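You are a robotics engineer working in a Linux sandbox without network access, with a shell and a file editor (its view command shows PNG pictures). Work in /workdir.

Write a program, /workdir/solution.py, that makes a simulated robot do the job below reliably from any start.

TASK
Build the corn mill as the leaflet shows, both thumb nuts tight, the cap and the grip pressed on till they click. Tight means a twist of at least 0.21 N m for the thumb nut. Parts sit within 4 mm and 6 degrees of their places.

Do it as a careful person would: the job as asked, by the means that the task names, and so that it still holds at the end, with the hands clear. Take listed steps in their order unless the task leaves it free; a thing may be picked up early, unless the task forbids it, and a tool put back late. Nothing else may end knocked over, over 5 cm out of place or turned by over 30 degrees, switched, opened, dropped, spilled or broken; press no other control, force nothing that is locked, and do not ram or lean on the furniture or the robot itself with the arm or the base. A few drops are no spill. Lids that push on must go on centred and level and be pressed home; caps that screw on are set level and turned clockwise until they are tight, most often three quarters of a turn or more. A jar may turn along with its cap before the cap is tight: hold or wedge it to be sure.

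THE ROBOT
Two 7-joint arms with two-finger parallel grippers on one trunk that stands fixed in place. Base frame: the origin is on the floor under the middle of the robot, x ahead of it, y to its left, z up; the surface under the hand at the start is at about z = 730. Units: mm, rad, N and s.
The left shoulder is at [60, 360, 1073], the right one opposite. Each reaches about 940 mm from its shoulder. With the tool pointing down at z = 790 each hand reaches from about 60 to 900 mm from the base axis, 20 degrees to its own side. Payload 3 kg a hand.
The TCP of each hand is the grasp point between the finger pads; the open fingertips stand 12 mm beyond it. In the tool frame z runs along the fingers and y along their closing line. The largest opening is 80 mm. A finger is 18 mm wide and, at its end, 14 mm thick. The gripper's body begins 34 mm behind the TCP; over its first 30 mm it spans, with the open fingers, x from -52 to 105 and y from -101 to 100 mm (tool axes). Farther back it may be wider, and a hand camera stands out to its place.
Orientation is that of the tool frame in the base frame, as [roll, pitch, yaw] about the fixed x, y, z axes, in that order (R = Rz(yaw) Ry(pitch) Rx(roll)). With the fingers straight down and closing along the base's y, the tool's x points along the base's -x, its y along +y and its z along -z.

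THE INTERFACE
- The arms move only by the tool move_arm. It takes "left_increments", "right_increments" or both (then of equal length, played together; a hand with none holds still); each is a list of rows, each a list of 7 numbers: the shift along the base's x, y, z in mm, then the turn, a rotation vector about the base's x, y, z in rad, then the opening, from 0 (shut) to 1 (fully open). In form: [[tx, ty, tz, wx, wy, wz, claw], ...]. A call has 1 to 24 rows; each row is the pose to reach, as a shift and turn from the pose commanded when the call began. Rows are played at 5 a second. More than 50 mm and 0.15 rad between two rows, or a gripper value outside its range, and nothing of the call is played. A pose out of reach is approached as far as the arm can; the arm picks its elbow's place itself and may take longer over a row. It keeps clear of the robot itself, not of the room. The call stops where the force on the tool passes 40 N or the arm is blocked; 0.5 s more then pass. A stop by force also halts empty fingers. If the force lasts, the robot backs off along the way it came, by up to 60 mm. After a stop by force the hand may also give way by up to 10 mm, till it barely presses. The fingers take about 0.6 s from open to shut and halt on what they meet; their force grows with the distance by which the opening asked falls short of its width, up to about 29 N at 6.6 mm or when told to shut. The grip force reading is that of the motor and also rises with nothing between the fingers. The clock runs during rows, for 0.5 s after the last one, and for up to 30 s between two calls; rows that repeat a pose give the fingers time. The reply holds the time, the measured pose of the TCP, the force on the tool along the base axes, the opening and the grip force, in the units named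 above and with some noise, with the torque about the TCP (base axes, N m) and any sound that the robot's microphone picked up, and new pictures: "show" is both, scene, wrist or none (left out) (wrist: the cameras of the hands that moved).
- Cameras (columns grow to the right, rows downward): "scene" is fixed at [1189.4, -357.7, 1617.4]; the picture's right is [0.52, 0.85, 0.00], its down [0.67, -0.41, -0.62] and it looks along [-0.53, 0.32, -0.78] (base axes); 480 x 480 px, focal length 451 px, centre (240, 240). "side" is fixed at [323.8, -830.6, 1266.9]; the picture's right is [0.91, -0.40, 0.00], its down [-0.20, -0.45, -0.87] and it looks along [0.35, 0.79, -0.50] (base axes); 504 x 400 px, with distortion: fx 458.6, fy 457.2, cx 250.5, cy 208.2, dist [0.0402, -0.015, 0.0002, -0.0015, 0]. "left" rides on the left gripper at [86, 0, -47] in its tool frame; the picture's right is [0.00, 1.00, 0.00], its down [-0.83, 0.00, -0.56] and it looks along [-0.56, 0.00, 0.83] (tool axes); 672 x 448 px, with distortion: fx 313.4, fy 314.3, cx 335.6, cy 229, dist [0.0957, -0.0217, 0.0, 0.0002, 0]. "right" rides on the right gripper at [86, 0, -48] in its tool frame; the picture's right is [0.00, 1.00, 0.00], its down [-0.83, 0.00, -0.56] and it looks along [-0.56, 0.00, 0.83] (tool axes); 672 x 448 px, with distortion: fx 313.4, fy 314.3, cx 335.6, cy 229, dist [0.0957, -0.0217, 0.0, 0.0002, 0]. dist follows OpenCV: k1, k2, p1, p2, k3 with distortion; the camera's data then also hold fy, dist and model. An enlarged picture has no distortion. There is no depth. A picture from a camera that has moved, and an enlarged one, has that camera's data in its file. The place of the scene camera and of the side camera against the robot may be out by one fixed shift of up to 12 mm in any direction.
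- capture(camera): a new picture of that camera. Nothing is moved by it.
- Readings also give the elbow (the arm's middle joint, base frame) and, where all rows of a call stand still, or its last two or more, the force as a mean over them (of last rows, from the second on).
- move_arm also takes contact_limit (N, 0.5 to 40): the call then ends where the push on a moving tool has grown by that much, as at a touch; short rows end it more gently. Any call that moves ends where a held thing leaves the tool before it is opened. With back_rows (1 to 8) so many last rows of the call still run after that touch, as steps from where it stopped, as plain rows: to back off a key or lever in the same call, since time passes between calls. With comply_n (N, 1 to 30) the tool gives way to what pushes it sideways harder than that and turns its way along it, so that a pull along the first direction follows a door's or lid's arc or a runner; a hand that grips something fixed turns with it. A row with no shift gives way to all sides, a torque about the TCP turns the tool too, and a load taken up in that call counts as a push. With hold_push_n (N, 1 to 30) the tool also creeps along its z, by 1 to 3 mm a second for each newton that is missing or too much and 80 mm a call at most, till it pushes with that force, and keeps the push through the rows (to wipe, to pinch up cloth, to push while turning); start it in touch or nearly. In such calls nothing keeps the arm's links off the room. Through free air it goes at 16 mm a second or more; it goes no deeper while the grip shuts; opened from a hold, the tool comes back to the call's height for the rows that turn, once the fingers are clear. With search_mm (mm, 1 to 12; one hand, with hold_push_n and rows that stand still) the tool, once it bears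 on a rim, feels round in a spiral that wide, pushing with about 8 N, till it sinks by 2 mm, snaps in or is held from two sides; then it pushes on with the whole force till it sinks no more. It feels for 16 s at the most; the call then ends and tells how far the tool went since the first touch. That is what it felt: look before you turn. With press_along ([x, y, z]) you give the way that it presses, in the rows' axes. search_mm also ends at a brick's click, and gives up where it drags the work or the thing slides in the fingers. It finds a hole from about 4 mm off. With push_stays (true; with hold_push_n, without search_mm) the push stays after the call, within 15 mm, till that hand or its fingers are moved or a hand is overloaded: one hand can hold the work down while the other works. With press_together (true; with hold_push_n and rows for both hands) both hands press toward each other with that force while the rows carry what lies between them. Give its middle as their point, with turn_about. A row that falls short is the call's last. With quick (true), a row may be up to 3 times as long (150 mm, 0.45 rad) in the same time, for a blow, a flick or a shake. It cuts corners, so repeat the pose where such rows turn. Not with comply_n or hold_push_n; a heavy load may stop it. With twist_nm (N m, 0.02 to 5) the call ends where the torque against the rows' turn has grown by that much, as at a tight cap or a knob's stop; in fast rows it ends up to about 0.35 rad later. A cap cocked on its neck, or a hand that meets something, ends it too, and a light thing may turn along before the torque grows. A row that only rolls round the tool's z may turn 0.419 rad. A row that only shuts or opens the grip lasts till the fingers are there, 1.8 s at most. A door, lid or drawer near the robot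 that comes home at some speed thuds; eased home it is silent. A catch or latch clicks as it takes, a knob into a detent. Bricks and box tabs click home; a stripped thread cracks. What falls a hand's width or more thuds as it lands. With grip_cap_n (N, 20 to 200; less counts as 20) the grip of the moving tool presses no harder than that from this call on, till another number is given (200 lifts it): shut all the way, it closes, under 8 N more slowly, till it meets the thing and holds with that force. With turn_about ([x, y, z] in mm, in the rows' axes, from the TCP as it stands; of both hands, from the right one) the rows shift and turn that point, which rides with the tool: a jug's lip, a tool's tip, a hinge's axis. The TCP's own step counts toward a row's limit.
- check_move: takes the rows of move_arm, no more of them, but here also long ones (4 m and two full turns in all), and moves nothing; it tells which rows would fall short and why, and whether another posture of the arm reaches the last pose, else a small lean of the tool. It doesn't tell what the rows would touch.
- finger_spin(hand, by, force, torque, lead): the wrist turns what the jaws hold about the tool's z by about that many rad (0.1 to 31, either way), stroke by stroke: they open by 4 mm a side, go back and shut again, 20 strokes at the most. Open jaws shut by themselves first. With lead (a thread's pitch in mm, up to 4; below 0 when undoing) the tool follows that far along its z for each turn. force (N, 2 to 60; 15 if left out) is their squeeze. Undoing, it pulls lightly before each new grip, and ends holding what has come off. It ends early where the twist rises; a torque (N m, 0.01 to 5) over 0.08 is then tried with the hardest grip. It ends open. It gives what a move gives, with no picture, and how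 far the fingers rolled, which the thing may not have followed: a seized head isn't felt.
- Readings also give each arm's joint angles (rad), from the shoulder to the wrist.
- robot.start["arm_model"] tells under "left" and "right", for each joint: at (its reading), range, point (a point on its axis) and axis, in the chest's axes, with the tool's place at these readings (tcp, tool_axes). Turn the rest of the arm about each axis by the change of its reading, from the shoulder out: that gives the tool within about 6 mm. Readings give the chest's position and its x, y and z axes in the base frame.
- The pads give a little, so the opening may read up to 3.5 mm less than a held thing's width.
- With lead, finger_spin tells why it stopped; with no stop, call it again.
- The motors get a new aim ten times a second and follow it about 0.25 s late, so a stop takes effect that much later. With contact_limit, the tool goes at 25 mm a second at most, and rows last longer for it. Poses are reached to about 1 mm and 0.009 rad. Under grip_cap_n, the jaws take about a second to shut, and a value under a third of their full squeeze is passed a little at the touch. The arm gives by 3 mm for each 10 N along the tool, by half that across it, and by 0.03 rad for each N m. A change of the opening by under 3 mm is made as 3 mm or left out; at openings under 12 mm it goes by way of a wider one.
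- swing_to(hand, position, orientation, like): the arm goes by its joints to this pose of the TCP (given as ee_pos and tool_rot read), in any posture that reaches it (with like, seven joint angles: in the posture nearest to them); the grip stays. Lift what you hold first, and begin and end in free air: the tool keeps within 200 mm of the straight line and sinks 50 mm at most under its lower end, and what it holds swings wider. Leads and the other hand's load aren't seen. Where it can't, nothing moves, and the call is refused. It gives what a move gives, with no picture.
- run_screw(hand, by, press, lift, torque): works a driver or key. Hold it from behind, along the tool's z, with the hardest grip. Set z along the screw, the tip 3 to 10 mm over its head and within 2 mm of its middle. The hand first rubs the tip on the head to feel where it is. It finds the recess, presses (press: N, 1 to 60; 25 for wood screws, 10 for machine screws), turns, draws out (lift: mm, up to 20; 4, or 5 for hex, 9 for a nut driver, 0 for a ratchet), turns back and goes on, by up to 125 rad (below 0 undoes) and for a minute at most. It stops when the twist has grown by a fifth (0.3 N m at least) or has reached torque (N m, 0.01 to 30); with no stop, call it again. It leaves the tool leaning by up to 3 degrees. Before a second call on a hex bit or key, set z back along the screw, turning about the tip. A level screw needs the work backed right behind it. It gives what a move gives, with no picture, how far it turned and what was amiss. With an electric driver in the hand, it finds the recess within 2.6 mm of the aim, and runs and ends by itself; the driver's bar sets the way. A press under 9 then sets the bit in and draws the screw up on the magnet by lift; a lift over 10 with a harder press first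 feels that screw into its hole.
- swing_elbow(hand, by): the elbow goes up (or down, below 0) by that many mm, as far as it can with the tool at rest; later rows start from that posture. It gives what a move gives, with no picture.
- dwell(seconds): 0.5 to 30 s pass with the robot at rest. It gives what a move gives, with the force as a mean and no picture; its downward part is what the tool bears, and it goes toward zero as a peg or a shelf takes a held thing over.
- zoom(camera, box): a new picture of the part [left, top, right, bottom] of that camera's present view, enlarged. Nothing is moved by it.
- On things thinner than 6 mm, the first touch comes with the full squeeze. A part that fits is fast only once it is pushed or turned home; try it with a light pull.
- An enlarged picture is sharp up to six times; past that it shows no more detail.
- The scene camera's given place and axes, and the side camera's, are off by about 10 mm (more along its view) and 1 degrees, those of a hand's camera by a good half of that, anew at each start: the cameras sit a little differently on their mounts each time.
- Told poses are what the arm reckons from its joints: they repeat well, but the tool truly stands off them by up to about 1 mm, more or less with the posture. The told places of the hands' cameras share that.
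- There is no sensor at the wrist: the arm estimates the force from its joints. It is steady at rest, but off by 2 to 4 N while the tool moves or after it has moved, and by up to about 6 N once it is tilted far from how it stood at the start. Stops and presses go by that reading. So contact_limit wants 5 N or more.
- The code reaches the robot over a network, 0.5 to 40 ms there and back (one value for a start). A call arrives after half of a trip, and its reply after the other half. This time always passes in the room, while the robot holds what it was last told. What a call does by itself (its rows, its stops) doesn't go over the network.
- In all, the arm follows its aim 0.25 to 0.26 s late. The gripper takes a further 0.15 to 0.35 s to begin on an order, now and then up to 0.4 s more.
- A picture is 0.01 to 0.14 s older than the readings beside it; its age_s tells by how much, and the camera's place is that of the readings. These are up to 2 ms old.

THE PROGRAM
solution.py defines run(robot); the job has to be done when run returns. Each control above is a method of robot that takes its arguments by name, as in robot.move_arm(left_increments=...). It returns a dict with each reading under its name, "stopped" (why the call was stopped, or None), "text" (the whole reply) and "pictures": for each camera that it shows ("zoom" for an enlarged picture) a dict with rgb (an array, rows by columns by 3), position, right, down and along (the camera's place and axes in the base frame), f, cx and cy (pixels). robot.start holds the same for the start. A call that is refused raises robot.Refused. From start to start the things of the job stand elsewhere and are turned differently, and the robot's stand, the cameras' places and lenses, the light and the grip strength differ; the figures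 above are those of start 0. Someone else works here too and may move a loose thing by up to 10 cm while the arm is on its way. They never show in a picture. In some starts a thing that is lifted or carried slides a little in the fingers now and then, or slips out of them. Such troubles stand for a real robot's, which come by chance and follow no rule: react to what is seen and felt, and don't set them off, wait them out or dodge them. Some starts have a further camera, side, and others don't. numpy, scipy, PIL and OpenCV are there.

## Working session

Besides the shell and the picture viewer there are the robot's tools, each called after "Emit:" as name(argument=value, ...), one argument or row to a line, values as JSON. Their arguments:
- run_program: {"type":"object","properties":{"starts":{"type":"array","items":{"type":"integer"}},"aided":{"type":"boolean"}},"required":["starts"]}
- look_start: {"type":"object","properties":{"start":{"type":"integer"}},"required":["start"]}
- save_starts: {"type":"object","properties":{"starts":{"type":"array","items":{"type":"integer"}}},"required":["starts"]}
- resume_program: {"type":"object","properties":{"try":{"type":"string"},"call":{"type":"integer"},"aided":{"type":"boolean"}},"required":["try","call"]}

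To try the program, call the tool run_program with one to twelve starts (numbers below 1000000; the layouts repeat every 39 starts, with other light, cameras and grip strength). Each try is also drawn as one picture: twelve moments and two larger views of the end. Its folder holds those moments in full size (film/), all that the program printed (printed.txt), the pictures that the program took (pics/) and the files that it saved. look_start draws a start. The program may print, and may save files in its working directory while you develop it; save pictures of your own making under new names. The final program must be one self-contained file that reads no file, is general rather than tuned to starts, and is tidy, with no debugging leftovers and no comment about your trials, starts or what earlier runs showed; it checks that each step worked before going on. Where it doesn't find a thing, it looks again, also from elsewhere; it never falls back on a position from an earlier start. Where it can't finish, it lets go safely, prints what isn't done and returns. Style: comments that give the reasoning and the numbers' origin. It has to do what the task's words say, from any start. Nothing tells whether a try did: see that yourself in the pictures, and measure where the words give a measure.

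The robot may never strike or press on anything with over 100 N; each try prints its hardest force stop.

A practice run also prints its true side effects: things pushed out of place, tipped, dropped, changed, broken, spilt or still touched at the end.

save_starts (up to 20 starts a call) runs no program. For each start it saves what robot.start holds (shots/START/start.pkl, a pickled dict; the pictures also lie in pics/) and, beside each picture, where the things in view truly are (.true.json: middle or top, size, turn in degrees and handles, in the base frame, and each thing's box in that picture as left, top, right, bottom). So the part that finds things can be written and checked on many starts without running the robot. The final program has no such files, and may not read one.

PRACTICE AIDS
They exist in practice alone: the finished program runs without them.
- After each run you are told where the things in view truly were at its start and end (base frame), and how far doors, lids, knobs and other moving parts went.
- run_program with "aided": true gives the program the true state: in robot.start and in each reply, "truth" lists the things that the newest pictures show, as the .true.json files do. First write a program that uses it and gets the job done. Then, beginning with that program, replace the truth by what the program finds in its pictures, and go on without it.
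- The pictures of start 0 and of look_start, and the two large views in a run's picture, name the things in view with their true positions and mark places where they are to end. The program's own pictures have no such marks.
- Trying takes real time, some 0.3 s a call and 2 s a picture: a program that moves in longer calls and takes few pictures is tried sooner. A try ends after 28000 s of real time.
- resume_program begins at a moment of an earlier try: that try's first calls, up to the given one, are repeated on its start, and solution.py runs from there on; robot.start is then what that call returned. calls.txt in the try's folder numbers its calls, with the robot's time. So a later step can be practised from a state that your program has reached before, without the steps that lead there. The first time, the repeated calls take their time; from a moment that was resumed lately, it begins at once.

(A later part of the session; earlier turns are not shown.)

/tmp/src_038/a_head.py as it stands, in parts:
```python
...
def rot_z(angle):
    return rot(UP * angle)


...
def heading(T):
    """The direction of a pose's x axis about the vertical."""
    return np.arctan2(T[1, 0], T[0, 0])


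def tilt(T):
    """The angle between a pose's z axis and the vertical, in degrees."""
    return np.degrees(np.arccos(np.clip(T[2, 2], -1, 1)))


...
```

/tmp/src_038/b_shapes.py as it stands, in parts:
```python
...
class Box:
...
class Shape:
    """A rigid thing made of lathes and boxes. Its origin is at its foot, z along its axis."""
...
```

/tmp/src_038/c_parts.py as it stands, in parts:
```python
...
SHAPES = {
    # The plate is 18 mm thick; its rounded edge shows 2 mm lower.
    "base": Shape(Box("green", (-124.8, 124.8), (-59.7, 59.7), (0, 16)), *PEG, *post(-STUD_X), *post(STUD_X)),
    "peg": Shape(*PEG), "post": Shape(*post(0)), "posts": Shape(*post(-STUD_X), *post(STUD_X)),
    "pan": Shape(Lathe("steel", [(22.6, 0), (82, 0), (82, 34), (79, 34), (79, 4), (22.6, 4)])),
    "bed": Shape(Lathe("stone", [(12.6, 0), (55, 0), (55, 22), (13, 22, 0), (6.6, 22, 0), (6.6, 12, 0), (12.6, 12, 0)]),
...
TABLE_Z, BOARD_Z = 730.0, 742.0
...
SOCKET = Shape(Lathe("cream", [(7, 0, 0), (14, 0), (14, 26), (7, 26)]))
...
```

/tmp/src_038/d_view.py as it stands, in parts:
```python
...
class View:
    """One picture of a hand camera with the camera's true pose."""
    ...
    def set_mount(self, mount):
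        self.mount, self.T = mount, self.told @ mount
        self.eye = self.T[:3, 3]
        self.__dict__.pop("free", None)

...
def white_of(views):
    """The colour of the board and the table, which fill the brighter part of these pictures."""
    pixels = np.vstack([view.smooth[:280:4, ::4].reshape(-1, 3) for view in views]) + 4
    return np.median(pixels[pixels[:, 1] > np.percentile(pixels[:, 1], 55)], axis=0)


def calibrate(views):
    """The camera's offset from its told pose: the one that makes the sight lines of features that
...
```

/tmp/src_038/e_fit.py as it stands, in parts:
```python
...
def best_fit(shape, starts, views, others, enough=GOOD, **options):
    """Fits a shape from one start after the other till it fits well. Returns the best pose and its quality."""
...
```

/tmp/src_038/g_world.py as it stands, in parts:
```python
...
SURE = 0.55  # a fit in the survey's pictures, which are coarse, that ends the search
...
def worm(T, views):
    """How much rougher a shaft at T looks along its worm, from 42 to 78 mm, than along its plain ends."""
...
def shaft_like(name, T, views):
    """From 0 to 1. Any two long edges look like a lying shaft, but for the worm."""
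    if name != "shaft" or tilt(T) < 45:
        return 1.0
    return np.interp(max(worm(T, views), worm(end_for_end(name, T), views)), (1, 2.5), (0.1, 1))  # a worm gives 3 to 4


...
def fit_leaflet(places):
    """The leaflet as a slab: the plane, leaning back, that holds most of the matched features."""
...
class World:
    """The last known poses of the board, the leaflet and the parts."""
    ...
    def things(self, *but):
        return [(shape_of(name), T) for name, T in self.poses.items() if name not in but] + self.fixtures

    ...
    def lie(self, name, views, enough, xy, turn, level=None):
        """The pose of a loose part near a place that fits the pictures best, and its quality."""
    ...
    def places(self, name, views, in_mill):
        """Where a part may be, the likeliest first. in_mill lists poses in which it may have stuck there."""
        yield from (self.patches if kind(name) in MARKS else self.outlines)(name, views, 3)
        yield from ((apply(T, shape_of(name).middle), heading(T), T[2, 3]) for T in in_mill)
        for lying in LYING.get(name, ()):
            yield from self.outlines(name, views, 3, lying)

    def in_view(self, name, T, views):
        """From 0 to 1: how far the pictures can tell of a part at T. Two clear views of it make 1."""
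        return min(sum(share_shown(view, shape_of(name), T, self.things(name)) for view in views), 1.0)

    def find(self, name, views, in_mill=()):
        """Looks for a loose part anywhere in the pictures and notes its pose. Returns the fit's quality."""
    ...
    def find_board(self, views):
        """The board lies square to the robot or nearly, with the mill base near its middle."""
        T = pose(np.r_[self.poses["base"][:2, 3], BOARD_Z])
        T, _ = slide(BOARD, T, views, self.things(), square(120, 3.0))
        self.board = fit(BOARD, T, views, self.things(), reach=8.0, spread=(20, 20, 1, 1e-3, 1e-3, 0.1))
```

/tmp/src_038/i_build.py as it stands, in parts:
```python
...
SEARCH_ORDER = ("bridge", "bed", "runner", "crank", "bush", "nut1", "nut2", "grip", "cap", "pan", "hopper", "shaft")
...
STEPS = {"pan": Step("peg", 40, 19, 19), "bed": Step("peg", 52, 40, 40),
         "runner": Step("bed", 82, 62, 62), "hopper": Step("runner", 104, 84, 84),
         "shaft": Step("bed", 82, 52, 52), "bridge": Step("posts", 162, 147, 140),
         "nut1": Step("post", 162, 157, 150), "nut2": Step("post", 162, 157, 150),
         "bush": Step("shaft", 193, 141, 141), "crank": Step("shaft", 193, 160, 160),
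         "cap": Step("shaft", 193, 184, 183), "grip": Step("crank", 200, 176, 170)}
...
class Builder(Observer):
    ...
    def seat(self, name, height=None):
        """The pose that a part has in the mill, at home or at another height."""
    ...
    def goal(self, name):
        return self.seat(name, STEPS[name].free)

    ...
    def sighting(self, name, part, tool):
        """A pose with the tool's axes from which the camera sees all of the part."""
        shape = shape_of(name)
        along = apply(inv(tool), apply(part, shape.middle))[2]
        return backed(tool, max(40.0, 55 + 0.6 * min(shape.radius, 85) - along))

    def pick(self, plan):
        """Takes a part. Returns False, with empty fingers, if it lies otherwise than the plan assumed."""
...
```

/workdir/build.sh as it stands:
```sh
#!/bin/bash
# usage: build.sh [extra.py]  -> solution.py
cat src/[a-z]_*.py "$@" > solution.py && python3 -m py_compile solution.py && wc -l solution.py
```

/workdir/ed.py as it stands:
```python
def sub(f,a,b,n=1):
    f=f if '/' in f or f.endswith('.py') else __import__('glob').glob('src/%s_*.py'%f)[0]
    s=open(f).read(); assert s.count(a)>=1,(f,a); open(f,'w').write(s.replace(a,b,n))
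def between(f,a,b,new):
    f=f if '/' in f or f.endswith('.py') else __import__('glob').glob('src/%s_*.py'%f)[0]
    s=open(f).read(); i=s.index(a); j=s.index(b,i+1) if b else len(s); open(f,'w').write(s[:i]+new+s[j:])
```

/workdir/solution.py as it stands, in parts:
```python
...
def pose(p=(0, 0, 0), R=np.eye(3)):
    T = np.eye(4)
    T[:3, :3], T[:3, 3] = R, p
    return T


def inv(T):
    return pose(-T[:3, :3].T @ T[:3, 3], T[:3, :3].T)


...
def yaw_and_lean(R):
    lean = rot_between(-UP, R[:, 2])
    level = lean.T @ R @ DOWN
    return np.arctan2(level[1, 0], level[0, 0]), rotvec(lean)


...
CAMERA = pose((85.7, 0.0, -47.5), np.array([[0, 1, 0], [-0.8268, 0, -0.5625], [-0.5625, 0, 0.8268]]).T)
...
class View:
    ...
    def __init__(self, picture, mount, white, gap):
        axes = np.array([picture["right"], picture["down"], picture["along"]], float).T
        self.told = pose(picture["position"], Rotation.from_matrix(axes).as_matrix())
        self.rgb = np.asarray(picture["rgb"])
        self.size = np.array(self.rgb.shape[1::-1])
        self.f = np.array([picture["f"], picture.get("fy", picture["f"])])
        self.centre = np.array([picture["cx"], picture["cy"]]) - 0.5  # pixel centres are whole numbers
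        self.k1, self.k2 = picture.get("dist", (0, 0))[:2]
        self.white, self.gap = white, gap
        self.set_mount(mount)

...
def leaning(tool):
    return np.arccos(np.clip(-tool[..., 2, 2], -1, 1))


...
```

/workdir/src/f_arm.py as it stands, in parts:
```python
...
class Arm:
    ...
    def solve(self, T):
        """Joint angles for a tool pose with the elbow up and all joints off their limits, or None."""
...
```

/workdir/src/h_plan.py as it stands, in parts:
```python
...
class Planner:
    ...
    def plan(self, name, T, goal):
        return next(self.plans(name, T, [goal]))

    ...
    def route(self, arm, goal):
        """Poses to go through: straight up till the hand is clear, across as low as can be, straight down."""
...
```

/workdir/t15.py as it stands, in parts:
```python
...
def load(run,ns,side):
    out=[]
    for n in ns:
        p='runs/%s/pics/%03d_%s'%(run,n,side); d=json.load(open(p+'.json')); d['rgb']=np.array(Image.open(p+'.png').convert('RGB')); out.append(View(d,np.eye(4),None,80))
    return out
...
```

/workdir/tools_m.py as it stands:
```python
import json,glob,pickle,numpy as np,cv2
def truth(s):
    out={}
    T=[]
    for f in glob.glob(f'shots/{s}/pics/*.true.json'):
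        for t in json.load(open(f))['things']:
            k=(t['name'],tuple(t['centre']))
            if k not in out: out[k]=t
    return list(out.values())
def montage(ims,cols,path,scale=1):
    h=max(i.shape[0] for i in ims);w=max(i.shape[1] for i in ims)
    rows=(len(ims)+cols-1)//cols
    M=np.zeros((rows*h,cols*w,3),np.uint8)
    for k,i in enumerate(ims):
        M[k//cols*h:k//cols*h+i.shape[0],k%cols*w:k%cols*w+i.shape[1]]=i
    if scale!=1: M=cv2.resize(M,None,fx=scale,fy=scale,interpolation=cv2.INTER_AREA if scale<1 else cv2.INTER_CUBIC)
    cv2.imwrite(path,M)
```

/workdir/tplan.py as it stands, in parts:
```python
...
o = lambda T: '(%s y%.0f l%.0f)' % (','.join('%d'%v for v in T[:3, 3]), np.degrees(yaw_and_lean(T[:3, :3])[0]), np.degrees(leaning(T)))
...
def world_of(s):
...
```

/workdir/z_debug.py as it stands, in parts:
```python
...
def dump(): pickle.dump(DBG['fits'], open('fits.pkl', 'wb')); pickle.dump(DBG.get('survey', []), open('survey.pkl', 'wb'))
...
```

```bash
cd /workdir && export OMP_NUM_THREADS=1 OPENBLAS_NUM_THREADS=1; python3 - <<'EOF'
from ed import sub
sub('h','np.exp(-links / 20).sum()','np.exp((8 - links) / 12).sum()')
EOF
timeout 300 python3 tplan.py 14 26 28 > /tmp/a.txt & timeout 300 python3 tplan.py 34 37 2; wait; cat /tmp/a.txt; ./build.sh; awk 'length>120 {print FILENAME":"FNR": "$0}' src/*.py; python3 - <<'EOF'
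from tplan import *
import time
B=world_of(37); W=B.world
for n in list(STEPS)[:10]: W.poses[n]=B.seat(n); W.built.append(n)
arm=B.arms[1]; arm.q=arm.solve(arm.T)
p=B.planner.plan('cap',W.poses['cap'],B.goal('cap'))
t=time.time(); r=B.planner.route(arm,B.sighting('cap',p.pick,p.pick@p.grasp.T)); print([o(T) for T in r],time.time()-t)
EOF
```

```text
34 27s early bridge l 7.7 (834,53,762 y-90 l13)>(434,53,742 y-90 l13) | LINK bridge base 9 | ** nut2 t52 aside nut2 r 1.8 (902,-307,750 y180 l24)>(497,-275,748 y-0 l14) | t90 nut2 l 4.2 (494,-275,747 y180 l45)>(697,-83,917 y15 l45) | ** crank t21 aside crank r 1.1 (676,-387,779 y62 l21)>(505,-240,756 y90 l0)
37 9s early bridge l 2.2 (784,25,765 y-90 l5)>(454,25,745 y-90 l5) | t0 cap r 3.0 (826,-118,760 y-113 l24)>(651,24,944 y-30 l24) | t90 grip r 3.4 (473,-208,745 y-10 l27)>(584,21,951 y60 l63)
2 8s early bridge l 1.7 (735,41,763 y-90 l0)>(405,41,743 y-90 l0) | LINK nut1 base 18 | t0 grip r 2.5 (509,-15,776 y26 l24)>(534,24,952 y30 l24)
14 20s early bridge l 7.7 (834,53,762 y-90 l13)>(504,53,742 y-90 l13) | LINK bridge base 9
26 5s early bridge r 1.2 (735,25,763 y90 l0)>(405,75,743 y90 l0) | t17 crank r 4.2 (521,-448,753 y54 l16)>(599,25,918 y-180 l12) | LINK crank counter 13
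28 8s early bridge l 1.5 (785,75,763 y-90 l0)>(420,125,743 y-90 l0) | LINK cap nut2 15
2150 solution.py
['(580,-375,1080 y0 l0)', '(817,-138,822 y-113 l24)', '(817,-138,810 y-113 l24)'] 0.03790783882141113
```

Emit:
run_program(
  starts=[232,131,184,252,337,416],
)

```text
start 232: the program ran to its end; ended at 1023 s after 554 calls; force stops 0; side effects: none; picture: runs/039_start232/film.png
truly, at the start (base frame, mm): mill base middle [650.0, 25.0, 823.0], turned -90.0 degrees; masa pan middle [602.0, 260.0, 759.0], turned 94.0 degrees; bed stone middle [770.0, 245.0, 763.0], turned -90.0 degrees; runner stone middle [774.0, 473.0, 762.0], turned 23.0 degrees; corn hopper middle [585.0, -200.0, 767.0], turned -90.0 degrees; feed shaft middle [640.0, 410.0, 812.0], turned -90.0 degrees; mill bridge middle [785.0, 25.0, 755.0], turned -90.0 degrees; red nylon bush middle [584.0, 416.0, 751.0], turned -24.0 degrees; mill crank middle [636.0, -332.0, 762.0], turned -78.0 degrees; thumb nut middle [741.0, -162.0, 750.0], turned 8.0 degrees; thumb nut middle [668.0, -391.0, 750.0], turned 68.0 degrees; black shaft cap middle [827.0, -117.0, 751.0], turned -83.0 degrees; wooden grip middle [461.0, -206.0, 742.0], turned -86.0 degrees; cream prep board middle [670.0, 25.0, 749.0], turned -90.0 degrees; mill leaflet middle [956.0, -5.0, 863.0], turned -90.0 degrees
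truly, at the end (base frame, mm): mill base middle [650.0, 25.0, 823.0], turned -90.0 degrees; masa pan middle [651.0, 25.0, 778.0], turned -33.0 degrees; bed stone middle [651.0, 25.0, 803.0], turned -117.0 degrees; runner stone middle [651.0, 25.0, 825.0], turned 12.0 degrees; corn hopper middle [650.0, 25.0, 851.0], turned -66.0 degrees; feed shaft middle [651.0, 25.0, 865.0], turned -124.0 degrees; mill bridge middle [650.0, 26.0, 887.0], turned 90.0 degrees; red nylon bush middle [650.0, 25.0, 893.0], turned -120.0 degrees; mill crank middle [620.0, 24.0, 921.0], turned -90.0 degrees; thumb nut middle [650.0, -83.0, 900.0], turned 43.0 degrees; thumb nut middle [650.0, 133.0, 900.0], turned 163.0 degrees; black shaft cap middle [650.0, 25.0, 934.0], turned 42.0 degrees; wooden grip middle [585.0, 24.0, 933.0], turned 108.0 degrees; kitchen scale middle [850.0, -670.0, 909.0], turned -86.0 degrees
truly, parts that move: dial turns from 0 (shut) to 355 (open) degrees: 0 at the start, 0 to 0 on the way, 0 at the end
Trouble: the bridge slipped out of the fingers
Trouble: the hand met something on its way to the bridge
Trouble: the runner slipped out of the fingers
Trouble: the bridge slipped out of the fingers
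All parts are built in.

start 131: the program ran to its end; ended at 660 s after 353 calls; force stops 0; side effects: none; picture: runs/039_start131/film.png
truly, at the start (base frame, mm): mill base middle [700.0, 25.0, 823.0], turned -90.0 degrees; masa pan middle [650.0, 270.0, 759.0], turned -90.0 degrees; bed stone middle [820.0, 245.0, 763.0], turned -90.0 degrees; runner stone middle [802.0, 433.0, 763.0], turned -91.0 degrees; corn hopper middle [643.0, -363.0, 767.0], turned -97.0 degrees; feed shaft middle [690.0, 410.0, 812.0], turned -90.0 degrees; mill bridge middle [835.0, 25.0, 755.0], turned -90.0 degrees; red nylon bush middle [508.0, 391.0, 739.0], turned 65.0 degrees; mill crank middle [844.0, -357.0, 762.0], turned 60.0 degrees; thumb nut middle [774.0, -153.0, 750.0], turned 58.0 degrees; thumb nut middle [563.0, -190.0, 750.0], turned -103.0 degrees; black shaft cap middle [719.0, -172.0, 751.0], turned 58.0 degrees; wooden grip middle [707.0, -257.0, 763.0], turned -143.0 degrees; cream prep board middle [720.0, 25.0, 749.0], turned -90.0 degrees
truly, at the end (base frame, mm): mill base middle [700.0, 25.0, 823.0], turned -90.0 degrees; masa pan middle [701.0, 25.0, 778.0], turned -60.0 degrees; bed stone middle [701.0, 25.0, 803.0], turned -129.0 degrees; runner stone middle [701.0, 26.0, 825.0], turned -119.0 degrees; corn hopper middle [702.0, 26.0, 851.0], turned -34.0 degrees; feed shaft middle [700.0, 25.0, 865.0], turned -139.0 degrees; mill bridge middle [701.0, 25.0, 887.0], turned -90.0 degrees; red nylon bush middle [700.0, 25.0, 893.0], turned -19.0 degrees; mill crank middle [669.0, 26.0, 921.0], turned -91.0 degrees; thumb nut middle [700.0, 133.0, 900.0], turned -42.0 degrees; thumb nut middle [700.0, -83.0, 900.0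], turned -103.0 degrees; black shaft cap middle [699.0, 25.0, 934.0], turned 25.0 degrees; wooden grip middle [634.0, 26.0, 932.0], turned -123.0 degrees; dial middle [640.0, -660.0, 948.0], turned to 0.0 degrees (shut 0.0, open 355.0); kitchen timer middle [640.0, -660.0, 917.0], turned -100.0 degrees
truly, parts that move: dial turns from 0 (shut) to 355 (open) degrees: 0 at the start, 0 to 0 on the way, 0 at the end
All parts are built in.

start 184: the program ran to its end; ended at 708 s after 384 calls; force stops 0; side effects: none; picture: runs/039_start184/film.png
truly, at the start (base frame, mm): mill base middle [650.0, 75.0, 823.0], turned -90.0 degrees; masa pan middle [600.0, 320.0, 759.0], turned -90.0 degrees; bed stone middle [760.0, 277.0, 763.0], turned -173.0 degrees; runner stone middle [812.0, 455.0, 763.0], turned -152.0 degrees; corn hopper middle [594.0, -213.0, 767.0], turned -82.0 degrees; feed shaft middle [640.0, 460.0, 812.0], turned -90.0 degrees; mill bridge middle [785.0, 75.0, 755.0], turned -90.0 degrees; red nylon bush middle [471.0, 481.0, 739.0], turned 127.0 degrees; mill crank middle [786.0, -315.0, 762.0], turned 13.0 degrees; thumb nut middle [737.0, -93.0, 750.0], turned -87.0 degrees; thumb nut middle [539.0, -24.0, 750.0], turned -8.0 degrees; black shaft cap middle [797.0, -114.0, 751.0], turned 56.0 degrees; wooden grip middle [746.0, -156.0, 763.0], turned 32.0 degrees; cream prep board middle [670.0, 75.0, 749.0], turned -90.0 degrees
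truly, at the end (base frame, mm): mill base middle [650.0, 75.0, 823.0], turned -90.0 degrees; masa pan middle [650.0, 74.0, 778.0], turned -65.0 degrees; bed stone middle [650.0, 74.0, 803.0], turned 152.0 degrees; runner stone middle [650.0, 75.0, 825.0], turned 147.0 degrees; corn hopper middle [650.0, 75.0, 851.0], turned -40.0 degrees; feed shaft middle [650.0, 75.0, 865.0], turned -137.0 degrees; mill bridge middle [649.0, 75.0, 887.0], turned -90.0 degrees; red nylon bush middle [649.0, 75.0, 893.0], turned 11.0 degrees; mill crank middle [619.0, 75.0, 921.0], turned -90.0 degrees; thumb nut middle [650.0, -33.0, 900.0], turned 179.0 degrees; thumb nut middle [650.0, 183.0, 900.0], turned -24.0 degrees; black shaft cap middle [649.0, 75.0, 935.0], turned 11.0 degrees; wooden grip middle [584.0, 75.0, 932.0], turned 61.0 degrees; dial middle [590.0, -610.0, 948.0], turned to 0.0 degrees (shut 0.0, open 355.0); kitchen timer middle [590.0, -610.0, 917.0], turned -100.0 degrees; kitchen scale middle [850.0, -620.0, 909.0], turned -86.0 degrees
truly, parts that move: dial turns from 0 (shut) to 355 (open) degrees: 0 at the start, 0 to 0 on the way, 0 at the end; kitchen scale tare button slides from 0 (shut) to 2 (open) mm: -0 at the start, -0 to -0 on the way, -0 at the end
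Trouble: the fingers closed to 0.0 mm on the pan
All parts are built in.

start 252: the program ran to its end; ended at 687 s after 381 calls; force stops 0; side effects: none; picture: runs/039_start252/film.png
truly, at the start (base frame, mm): mill base middle [600.0, 25.0, 823.0], turned -90.0 degrees; masa pan middle [550.0, 270.0, 759.0], turned -90.0 degrees; bed stone middle [720.0, 245.0, 763.0], turned -90.0 degrees; runner stone middle [710.0, 438.0, 763.0], turned 96.0 degrees; corn hopper middle [436.0, -212.0, 764.0], turned 159.0 degrees; feed shaft middle [590.0, 410.0, 812.0], turned -90.0 degrees; mill bridge middle [735.0, 25.0, 755.0], turned -90.0 degrees; red nylon bush middle [484.0, 390.0, 751.0], turned -52.0 degrees; mill crank middle [664.0, -385.0, 762.0], turned 135.0 degrees; thumb nut middle [692.0, 101.0, 750.0], turned 179.0 degrees; thumb nut middle [651.0, -295.0, 750.0], turned 33.0 degrees; black shaft cap middle [700.0, -136.0, 751.0], turned -21.0 degrees; wooden grip middle [633.0, -237.0, 763.0], turned -120.0 degrees; cream prep board middle [620.0, 25.0, 749.0], turned -90.0 degrees; mill leaflet middle [930.0, -27.0, 863.0], turned -92.0 degrees
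truly, at the end (base frame, mm): mill base middle [600.0, 25.0, 823.0], turned -90.0 degrees; masa pan middle [600.0, 25.0, 778.0], turned 167.0 degrees; bed stone middle [601.0, 25.0, 803.0], turned -127.0 degrees; runner stone middle [600.0, 24.0, 825.0], turned 79.0 degrees; corn hopper middle [601.0, 24.0, 851.0], turned -178.0 degrees; feed shaft middle [602.0, 25.0, 864.0], turned -135.0 degrees; mill bridge middle [601.0, 26.0, 887.0], turned -90.0 degrees; red nylon bush middle [602.0, 25.0, 893.0], turned -148.0 degrees; mill crank middle [571.0, 25.0, 921.0], turned -91.0 degrees; thumb nut middle [600.0, 133.0, 900.0], turned -87.0 degrees; thumb nut middle [600.0, -83.0, 900.0], turned 104.0 degrees; black shaft cap middle [602.0, 25.0, 933.0], turned 18.0 degrees; wooden grip middle [537.0, 26.0, 933.0], turned -97.0 degrees; dial middle [540.0, -660.0, 948.0], turned to 0.0 degrees (shut 0.0, open 355.0); kitchen timer middle [540.0, -660.0, 917.0], turned -100.0 degrees; kitchen scale middle [800.0, -670.0, 909.0], turned -86.0 degrees
truly, parts that move: dial turns from 0 (shut) to 355 (open) degrees: 0 at the start, 0 to 0 on the way, 0 at the end
All parts are built in.

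start 337: the program ran to its end; ended at 834 s after 429 calls; force stops 0; side effects: none; picture: runs/039_start337/film.png
truly, at the start (base frame, mm): mill base middle [600.0, -25.0, 823.0], turned -90.0 degrees; masa pan middle [550.0, 220.0, 759.0], turned -90.0 degrees; bed stone middle [720.0, 195.0, 763.0], turned -90.0 degrees; runner stone middle [709.0, 383.0, 763.0], turned 108.0 degrees; corn hopper middle [535.0, -250.0, 767.0], turned -90.0 degrees; feed shaft middle [590.0, 360.0, 812.0], turned -90.0 degrees; mill bridge middle [735.0, -25.0, 755.0], turned -90.0 degrees; red nylon bush middle [478.0, 394.0, 751.0], turned 121.0 degrees; mill crank middle [580.0, -428.0, 762.0], turned -168.0 degrees; thumb nut middle [653.0, -231.0, 750.0], turned -113.0 degrees; thumb nut middle [508.0, -123.0, 750.0], turned 114.0 degrees; black shaft cap middle [714.0, -177.0, 751.0], turned 66.0 degrees; wooden grip middle [409.0, -244.0, 742.0], turned 92.0 degrees; cream prep board middle [620.0, -25.0, 749.0], turned -90.0 degrees; mill leaflet middle [933.0, -95.0, 863.0], turned -83.0 degrees
truly, at the end (base frame, mm): mill base middle [600.0, -25.0, 823.0], turned -90.0 degrees; masa pan middle [600.0, -25.0, 778.0], turned 150.0 degrees; bed stone middle [600.0, -26.0, 803.0], turned -41.0 degrees; runner stone middle [599.0, -25.0, 825.0], turned 77.0 degrees; corn hopper middle [599.0, -24.0, 851.0], turned -65.0 degrees; feed shaft middle [590.0, 359.0, 812.0], turned -97.0 degrees; mill bridge middle [370.0, 24.0, 735.0], turned -90.0 degrees; red nylon bush middle [478.0, 394.0, 751.0], turned 121.0 degrees; mill crank middle [580.0, -428.0, 762.0], turned -168.0 degrees; thumb nut middle [653.0, -231.0, 750.0], turned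 -113.0 degrees; thumb nut middle [508.0, -123.0, 750.0], turned 114.0 degrees; black shaft cap middle [714.0, -177.0, 751.0], turned 66.0 degrees; wooden grip middle [409.0, -244.0, 742.0], turned 92.0 degrees; dial middle [540.0, -710.0, 948.0], turned to 0.0 degrees (shut 0.0, open 355.0); kitchen timer middle [540.0, -710.0, 917.0], turned -100.0 degrees; kitchen scale middle [800.0, -720.0, 909.0], turned -86.0 degrees
truly, parts that move: dial turns from 0 (shut) to 355 (open) degrees: 0 at the start, 0 to 0 on the way, 0 at the end
Trouble: the fingers closed to 0.0 mm on the bed
Trouble: the shaft slipped out of the fingers
Trouble: there is no way to take the shaft
Trouble: the fingers closed to 0.0 mm on the shaft
Trouble: the fingers closed to 0.0 mm on the shaft
Trouble: the shaft is not where it was
Trouble: the shaft is not where it was
Trouble: the shaft is not where it was
Trouble: the shaft is not where it was
Not built in: shaft, bridge, nut1, nut2, bush, crank, cap, grip
given up after 8 tries: the shaft is not where it was

start 416: the program ran to its end; ended at 771 s after 433 calls; force stops 0; side effects: none; picture: runs/039_start416/film.png
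truly, at the start (base frame, mm): mill base middle [600.0, 25.0, 823.0], turned -90.0 degrees; masa pan middle [550.0, 270.0, 759.0], turned -90.0 degrees; bed stone middle [720.0, 245.0, 763.0], turned -90.0 degrees; runner stone middle [726.0, 424.0, 763.0], turned -60.0 degrees; corn hopper middle [471.0, -202.0, 767.0], turned -81.0 degrees; feed shaft middle [590.0, 410.0, 812.0], turned -90.0 degrees; mill bridge middle [735.0, 25.0, 755.0], turned -90.0 degrees; red nylon bush middle [406.0, 299.0, 739.0], turned 101.0 degrees; mill crank middle [536.0, -424.0, 760.0], turned 146.0 degrees; thumb nut middle [670.0, -188.0, 750.0], turned 147.0 degrees; thumb nut middle [654.0, -359.0, 750.0], turned 131.0 degrees; black shaft cap middle [722.0, -172.0, 751.0], turned -159.0 degrees; wooden grip middle [587.0, -200.0, 763.0], turned -55.0 degrees; cream prep board middle [620.0, 25.0, 749.0], turned -90.0 degrees
truly, at the end (base frame, mm): mill base middle [600.0, 25.0, 823.0], turned -90.0 degrees; masa pan middle [600.0, 24.0, 778.0], turned -71.0 degrees; bed stone middle [601.0, 25.0, 803.0], turned -126.0 degrees; runner stone middle [601.0, 25.0, 825.0], turned -144.0 degrees; corn hopper middle [602.0, 25.0, 851.0], turned -60.0 degrees; feed shaft middle [600.0, 25.0, 865.0], turned -115.0 degrees; mill bridge middle [601.0, 26.0, 887.0], turned -90.0 degrees; red nylon bush middle [600.0, 25.0, 893.0], turned 20.0 degrees; mill crank middle [568.0, 26.0, 921.0], turned -92.0 degrees; thumb nut middle [600.0, 133.0, 900.0], turned -163.0 degrees; thumb nut middle [600.0, -83.0, 900.0], turned 161.0 degrees; black shaft cap middle [598.0, 25.0, 935.0], turned -84.0 degrees; wooden grip middle [533.0, 27.0, 932.0], turned -75.0 degrees; kitchen scale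 middle [800.0, -670.0, 909.0], turned -86.0 degrees
Trouble: the fingers closed to 0.0 mm on the pan
All parts are built in.
```

```bash
cd /workdir; cp -r src /tmp/src_039; cp solution.py /tmp/solution_039.py; cat > zm.py <<'EOF'
import sys,json,glob
from dev import *
run,a,b,cols,sc=sys.argv[1],int(sys.argv[2]),int(sys.argv[3]),int(sys.argv[4]),float(sys.argv[5]); ims=[]
for f in sorted(glob.glob(f'runs/{run}/pics/*_zoom.png')):
    n=int(f.split('/')[-1][:3])
    if a<=n<=b:
        d=json.load(open(f[:-3]+'json')); ax=np.array([d['right'],d['down'],d['along']]).T
        T=pose(d['position'],ax)@inv(CAMERA)
        im=(255*(cv2.imread(f)/255.)**.7).astype(np.uint8)[::-1,::-1].copy(); im=cv2.resize(im,(672,448))
        cv2.putText(im,'%d %s'%(n,o(T) if 'o' in dir() else '(%d,%d,%d) y%.0f l%.0f'%(*T[:3,3],np.degrees(yaw_and_lean(T[:3,:3])[0]),np.degrees(leaning(T)))),(5,30),0,1,(0,255,255),2); ims.append(im)
print(len(ims)); montage(ims,cols,'m1.png',sc)
EOF
ls runs/039_start337/pics | grep png | sed 's/.png//' | paste -sd' ' | fold -w 200; python3 zm.py 039_start337 185 999 4 0.6
```

```text
000_left 000_right 000_scene 000_side 003_left 005_left 008_left 010_left 013_left 015_left 017_left 020_right 022_right 024_right 026_right 029_right 031_right 033_right 037_left 040_left 042_left 04
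5_left 050_right 053_right 055_right 058_right 062_zoom 066_zoom 074_zoom 082_zoom 090_zoom 091_zoom 092_zoom 099_zoom 101_zoom 109_left 111_left 114_left 116_left 118_left 120_left 123_left 125_right
 127_right 129_right 131_right 134_right 136_right 138_right 142_zoom 148_zoom 149_zoom 150_zoom 156_zoom 158_zoom 164_zoom 165_zoom 166_zoom 173_zoom 176_zoom 182_zoom 183_zoom 184_zoom 188_zoom 192_
zoom 195_zoom 203_left 205_left 207_left 209_left 211_left 213_left 215_left 217_right 220_right 222_right 224_right 226_right 228_right 230_right 234_zoom 238_left 240_left 242_left 244_left 246_left
 249_left 251_left 254_right 256_right 258_right 260_right 262_right 264_right 266_right 269_zoom 271_zoom 278_left 280_left 282_left 284_left 286_left 288_left 291_left 293_right 295_right 297_right 
299_right 301_right 303_right 305_right 309_zoom 311_zoom 313_zoom 315_zoom 322_left 324_left 326_left 328_left 331_left 333_left 335_left 337_right 339_right 341_right 343_right 345_right 347_right 3
49_right 354_zoom 358_left 360_left 362_left 364_left 366_left 368_left 370_left 372_right 374_right 376_right 378_right 381_right 383_right 385_right 388_zoom 392_left 394_left 396_left 398_left 400_
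left 402_left 404_left 407_right 409_right 411_right 413_right 415_right 417_right 419_right 422_zoom 425_zoom 428_zoom 431_zoom 436_left 438_left 440_left 442_left 445_left 447_left 449_left 451_righ
t 453_right 455_right 457_right 459_right 461_right 463_right 466_zoom
17
```

View /workdir/m1.png

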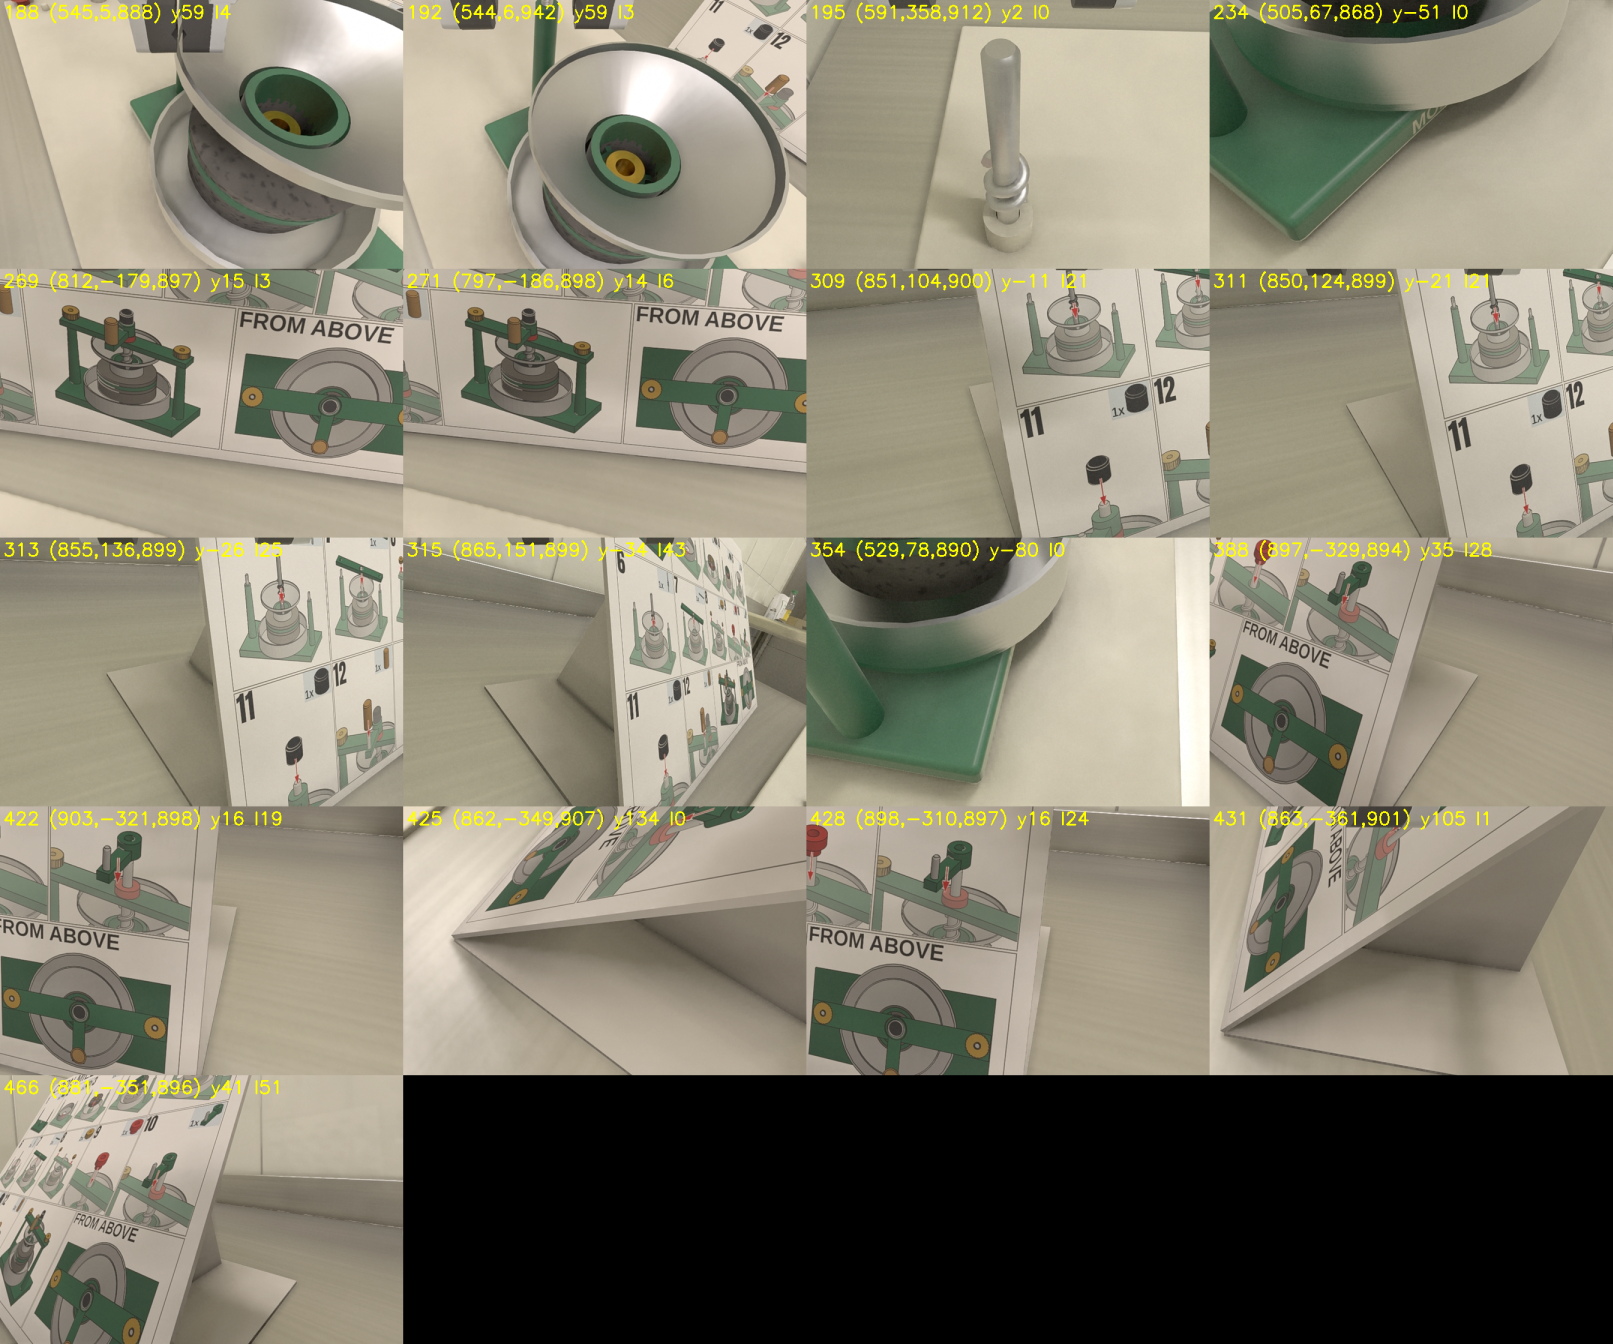

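```bash
cd /workdir && export OMP_NUM_THREADS=1 OPENBLAS_NUM_THREADS=1; cat runs/039_start337/pics/203_left.json | head -c 700; echo; cat > rp.py <<'EOF'
from dev import *
import json,time,sys
def pic(f):
    d=json.load(open(f[:-3]+'json')); d['rgb']=cv2.imread(f)[...,::-1].copy(); return d
def files(run): return [(int(f.split('/')[-1][:3]),f.split('_')[-1][:-4],f) for f in sorted(glob.glob(f'runs/{run}/pics/*.png')) if '/000_' not in f]
def start(run):
    """world after the first survey (base, board, leaflet), with mounts"""
    fs=[e for e in files(run) if e[1]!='zoom']; W=World(); cam={}; views=[]; places=[]
    for side,own in (('left',fs[:7]),('right',fs[7:14])):
        vs=[View(pic(f),np.eye(4),None,80.) for _,_,f in own]; m,feat=calibrate(vs); w=white_of(vs)
        for v in vs: v.set_mount(m); v.white=w
        cam[side]=[m,w]; views+=vs; places.append(feat)
    W.fixtures=[fit_leaflet(np.vstack(places))]; W.find('base',views)
    W.poses["base"] = pose(np.r_[W.poses["base"][:2, 3], BOARD_Z], rot_z(heading(W.poses["base"]))); W.find_board(views)
    return W,cam,views,fs
def refine(W,cam,fs):
    for side,own in (('left',fs[14:18]),('right',fs[18:22])):
        vs=[View(pic(f),*cam[side],80.) for _,_,f in own]
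        T,seen=best_fit(SHAPES["base"], [W.poses["base"]], vs, W.things("base"), reach=4.0,spread=(5, 5, 0.01, 1e-4, 1e-4, 0.1), remount=True)
        W.poses['base']=T; cam[side][0]=vs[0].mount
def survey_views(cam,fs,a,b,gap=34.): return [View(pic(f),*cam[s],gap) for n,s,f in fs if a<=n<=b]
EOF
cat > t337.py <<'EOF'
from rp import *
run='039_start337'
W,cam,views,fs=start(run)
for n in SEARCH_ORDER: print(n,round(W.find(n,views),2),W.poses[n][:3,3].round(),end='; ')
print(); print('worm standing',[round(worm(W.poses['shaft'],[v]),1) for v in views])
refine(W,cam,fs)
pickle.dump((W.poses,W.board,W.fixtures[0][0].solids[0].low,W.fixtures[0][0].solids[0].high,W.fixtures[0][1],cam),open('/tmp/w337.pkl','wb'))
EOF
time python3 t337.py
```

```text
{"position": [494.3, 374.2, 1128.3], "right": [-0.0005, 1.0, -0.0029], "down": [0.829, 0.0021, 0.5593], "along": [0.5593, -0.0021, -0.829], "f": 313.4, "cx": 335.6, "cy": 229.0, "fy": 314.3, "dist": [0.0957, -0.0217, 0.0, 0.0002, 0], "model": "radial", "age_s": 0.091}
bridge 0.8 [735. -26. 751.]; bed 0.8 [721. 194. 743.]; runner 0.85 [710. 383. 743.]; crank 0.69 [ 586. -457.  742.]; bush 0.81 [479. 394. 743.]; nut1 0.75 [ 653. -231.  743.]; nut2 0.73 [ 508. -124.  743.]; grip 0.56 [ 388. -245.  742.]; cap 0.71 [ 714. -177.  743.]; pan 0.67 [550. 220. 743.]; hopper 0.71 [ 535. -250.  743.]; shaft 0.76 [591. 360. 743.]; 
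worm standing [np.float32(1.2), np.float32(1.0), np.float32(1.2), np.float32(3.0), np.float32(0.4), np.float64(0.0), np.float64(0.0), np.float64(0.0), np.float64(0.0), np.float64(0.0), np.float64(0.0), np.float64(0.0), np.float64(0.0), np.float64(0.0)]
real	0m29.813s
user	0m29.767s
sys	0m0.570s
```

```bash
cd /workdir && export OMP_NUM_THREADS=1; ls runs/039_start232/pics | grep png | sed 's/.png//' | paste -sd' ' | sed -E 's/_left/l/g; s/_right/r/g; s/_zoom/Z/g' | fold -w 200; python3 zm.py 039_start232 60 200 5 0.5
```

```text
000l 000r 000_scene 000_side 003l 005l 008l 010l 013l 015l 017l 020r 022r 024r 026r 029r 031r 033r 037l 040l 042l 047l 053r 055r 058r 060r 064Z 068Z 078l 081l 083l 085l 088l 090l 092l 094r 097r 099r 1
01r 103r 106r 108r 112Z 118l 120l 122l 124l 126l 129l 131l 133r 135r 137r 139r 142r 144r 146r 150Z 156Z 162Z 169Z 170Z 171Z 178Z 180Z 187Z 188Z 189Z 195Z 197Z 200Z 208l 211l 213l 215l 217l 219l 221l 2
23r 225r 227r 230r 232r 234r 236r 240Z 242Z 247Z 248Z 249Z 257Z 261Z 267Z 268Z 269Z 275Z 278Z 284Z 285Z 286Z 294Z 297Z 308l 310l 312l 314l 316l 318l 320l 323r 325r 327r 329r 331r 333r 335r 338Z 340Z 3
42Z 351Z 352Z 353Z 355Z 360Z 362Z 369Z 370Z 371Z 378Z 387Z 410Z 419Z 422Z 429Z 430Z 431Z 439Z 448Z 455Z 469Z 485Z 490Z 496Z 497Z 498Z 499Z 506Z 509Z 515Z 516Z 517Z 524Z 528Z 537Z 538Z 539Z 541Z 546Z 5
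56Z 560Z 567Z 568Z 569Z 571Z 575Z 579Z 588Z 596Z 598Z
17
```

View /workdir/m1.png

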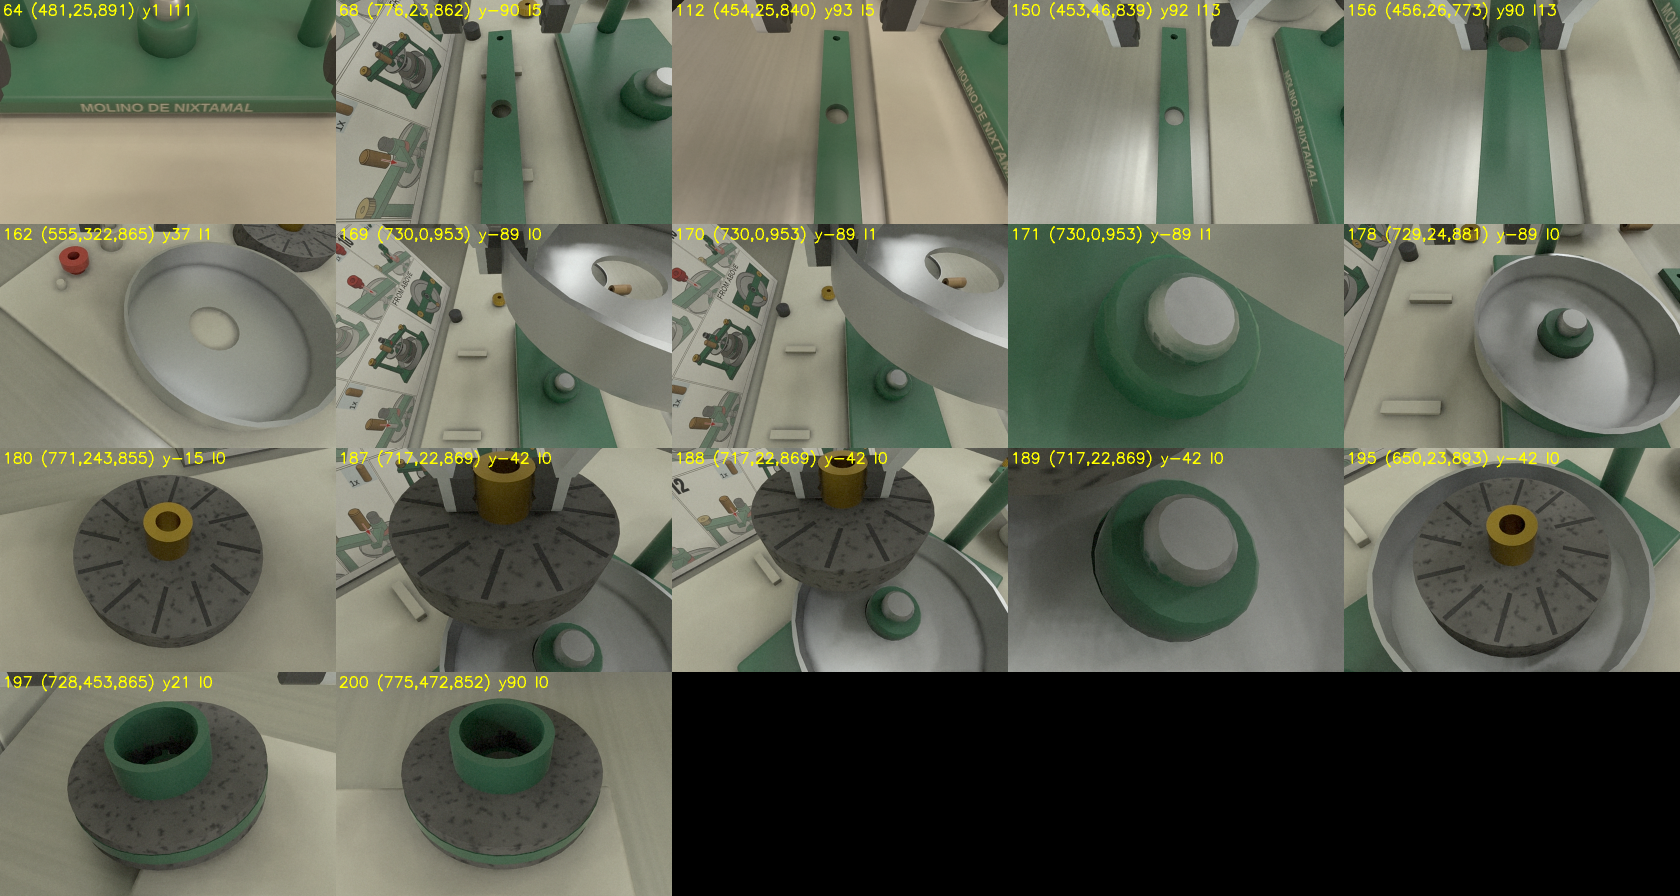

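```bash
cd /workdir && export OMP_NUM_THREADS=1 OPENBLAS_NUM_THREADS=1; python3 - <<'EOF'
from ed import sub
sub('h','(-215, -250, -285)','(-225, -250, -285)')
EOF
cat > t337b.py <<'EOF'
from rp import *
run='039_start337'; fs=[e for e in files(run) if e[1]!='zoom']
poses,board,lo,hi,LT,cam=pickle.load(open('/tmp/w337.pkl','rb'))
r=Rb(); r.start=pickle.load(open('shots/25/start.pkl','rb')); B=Builder(r); W=B.world
W.poses,W.board=poses,board; W.fixtures=[(Shape(Box('paper',*zip(lo,hi))),LT),(SOCKET,poses.pop('shaft'))]
if hasattr(W,'socket'): W.socket=W.fixtures[1][1]
W.poses['bridge']=pose((370,24,730),rot_z(-np.pi/2))
for n in list(STEPS)[:4]: W.poses[n]=B.seat(n); W.built.append(n)
a,b=map(int,sys.argv[1:3])
views=survey_views(cam,fs,a,b); t=time.time()
in_mill=[B.seat('shaft',h) for h in np.arange(52,90,8.)]
for pl in W.places('shaft',views,in_mill):
    T,seen=W.lie('shaft',views,SURE,*pl); print(np.round(pl[0][:2]),T[:3,3].round(),'t%.0f seen %.2f view %.2f like %.2f'%(tilt(T),seen,W.in_view('shaft',T,views),shaft_like('shaft',T,views)),'%.0fs'%(time.time()-t))
print('socket',best_fit(SHAPES['shaft'],[W.fixtures[1][1]],views,W.things(),reach=4.)[1], W.lie('shaft',views,SURE,W.fixtures[1][1][:2,3],0.)[1])
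EOF
python3 t337b.py 238 266 > /tmp/a.txt & python3 t337b.py 203 230; wait; cat /tmp/a.txt
```

```text
[ 917. -314.] [ 850. -308.  740.] t90 seen 0.55 view 1.00 like 0.10 3s
[686. -14.] [683.  -5. 741.] t0 seen 0.36 view 1.00 like 1.00 4s
[533. -94.] [542. -86. 742.] t1 seen 0.36 view 1.00 like 1.00 4s
[600. -24.] [613. -15. 796.] t1 seen 0.39 view 1.00 like 1.00 5s
[600. -24.] [623. -20. 802.] t2 seen 0.38 view 1.00 like 1.00 6s
[600. -24.] [ 583. -108.  822.] t90 seen 0.47 view 1.00 like 0.10 6s
[600. -24.] [597. -45. 820.] t2 seen 0.45 view 1.00 like 1.00 7s
[600. -24.] [ 578. -107.  838.] t89 seen 0.45 view 1.00 like 0.21 8s
[533.  11.] [538. -48. 749.] t87 seen 0.49 view 1.00 like 1.00 121s
[533.  29.] [528. -41. 753.] t89 seen 0.56 view 1.00 like 1.00 121s
[ 521. -142.] [ 591. -144.  759.] t93 seen 0.38 view 1.00 like 0.90 122s
socket 0.8221596085334449 0.8218792415548393
[ 917. -314.] [ 857. -306.  743.] t94 seen 0.49 view 1.00 like 0.10 3s
[533. -94.] [542. -89. 738.] t0 seen 0.33 view 1.00 like 1.00 3s
[ 812. -179.] [ 820. -176.  731.] t3 seen 0.39 view 1.00 like 1.00 4s
[600. -24.] [599. -83. 805.] t91 seen 0.55 view 1.00 like 0.21 4s
[600. -24.] [599. -86. 813.] t89 seen 0.56 view 1.00 like 0.33 5s
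[600. -24.] [ 585. -106.  821.] t89 seen 0.48 view 1.00 like 0.20 6s
[600. -24.] [603. -85. 830.] t89 seen 0.46 view 1.00 like 0.38 7s
[600. -24.] [ 621. -112.  835.] t88 seen 0.37 view 1.00 like 0.10 7s
[ 410. -565.] [ 398. -577.  731.] t4 seen 0.47 view 0.46 like 1.00 111s
[533.  29.] [524. -39. 753.] t89 seen 0.51 view 1.00 like 0.53 112s
[ 854. -242.] [ 867. -314.  738.] t88 seen 0.60 view 1.00 like 0.10 112s
socket 0.7985328516868007 0.7921904352897912
```

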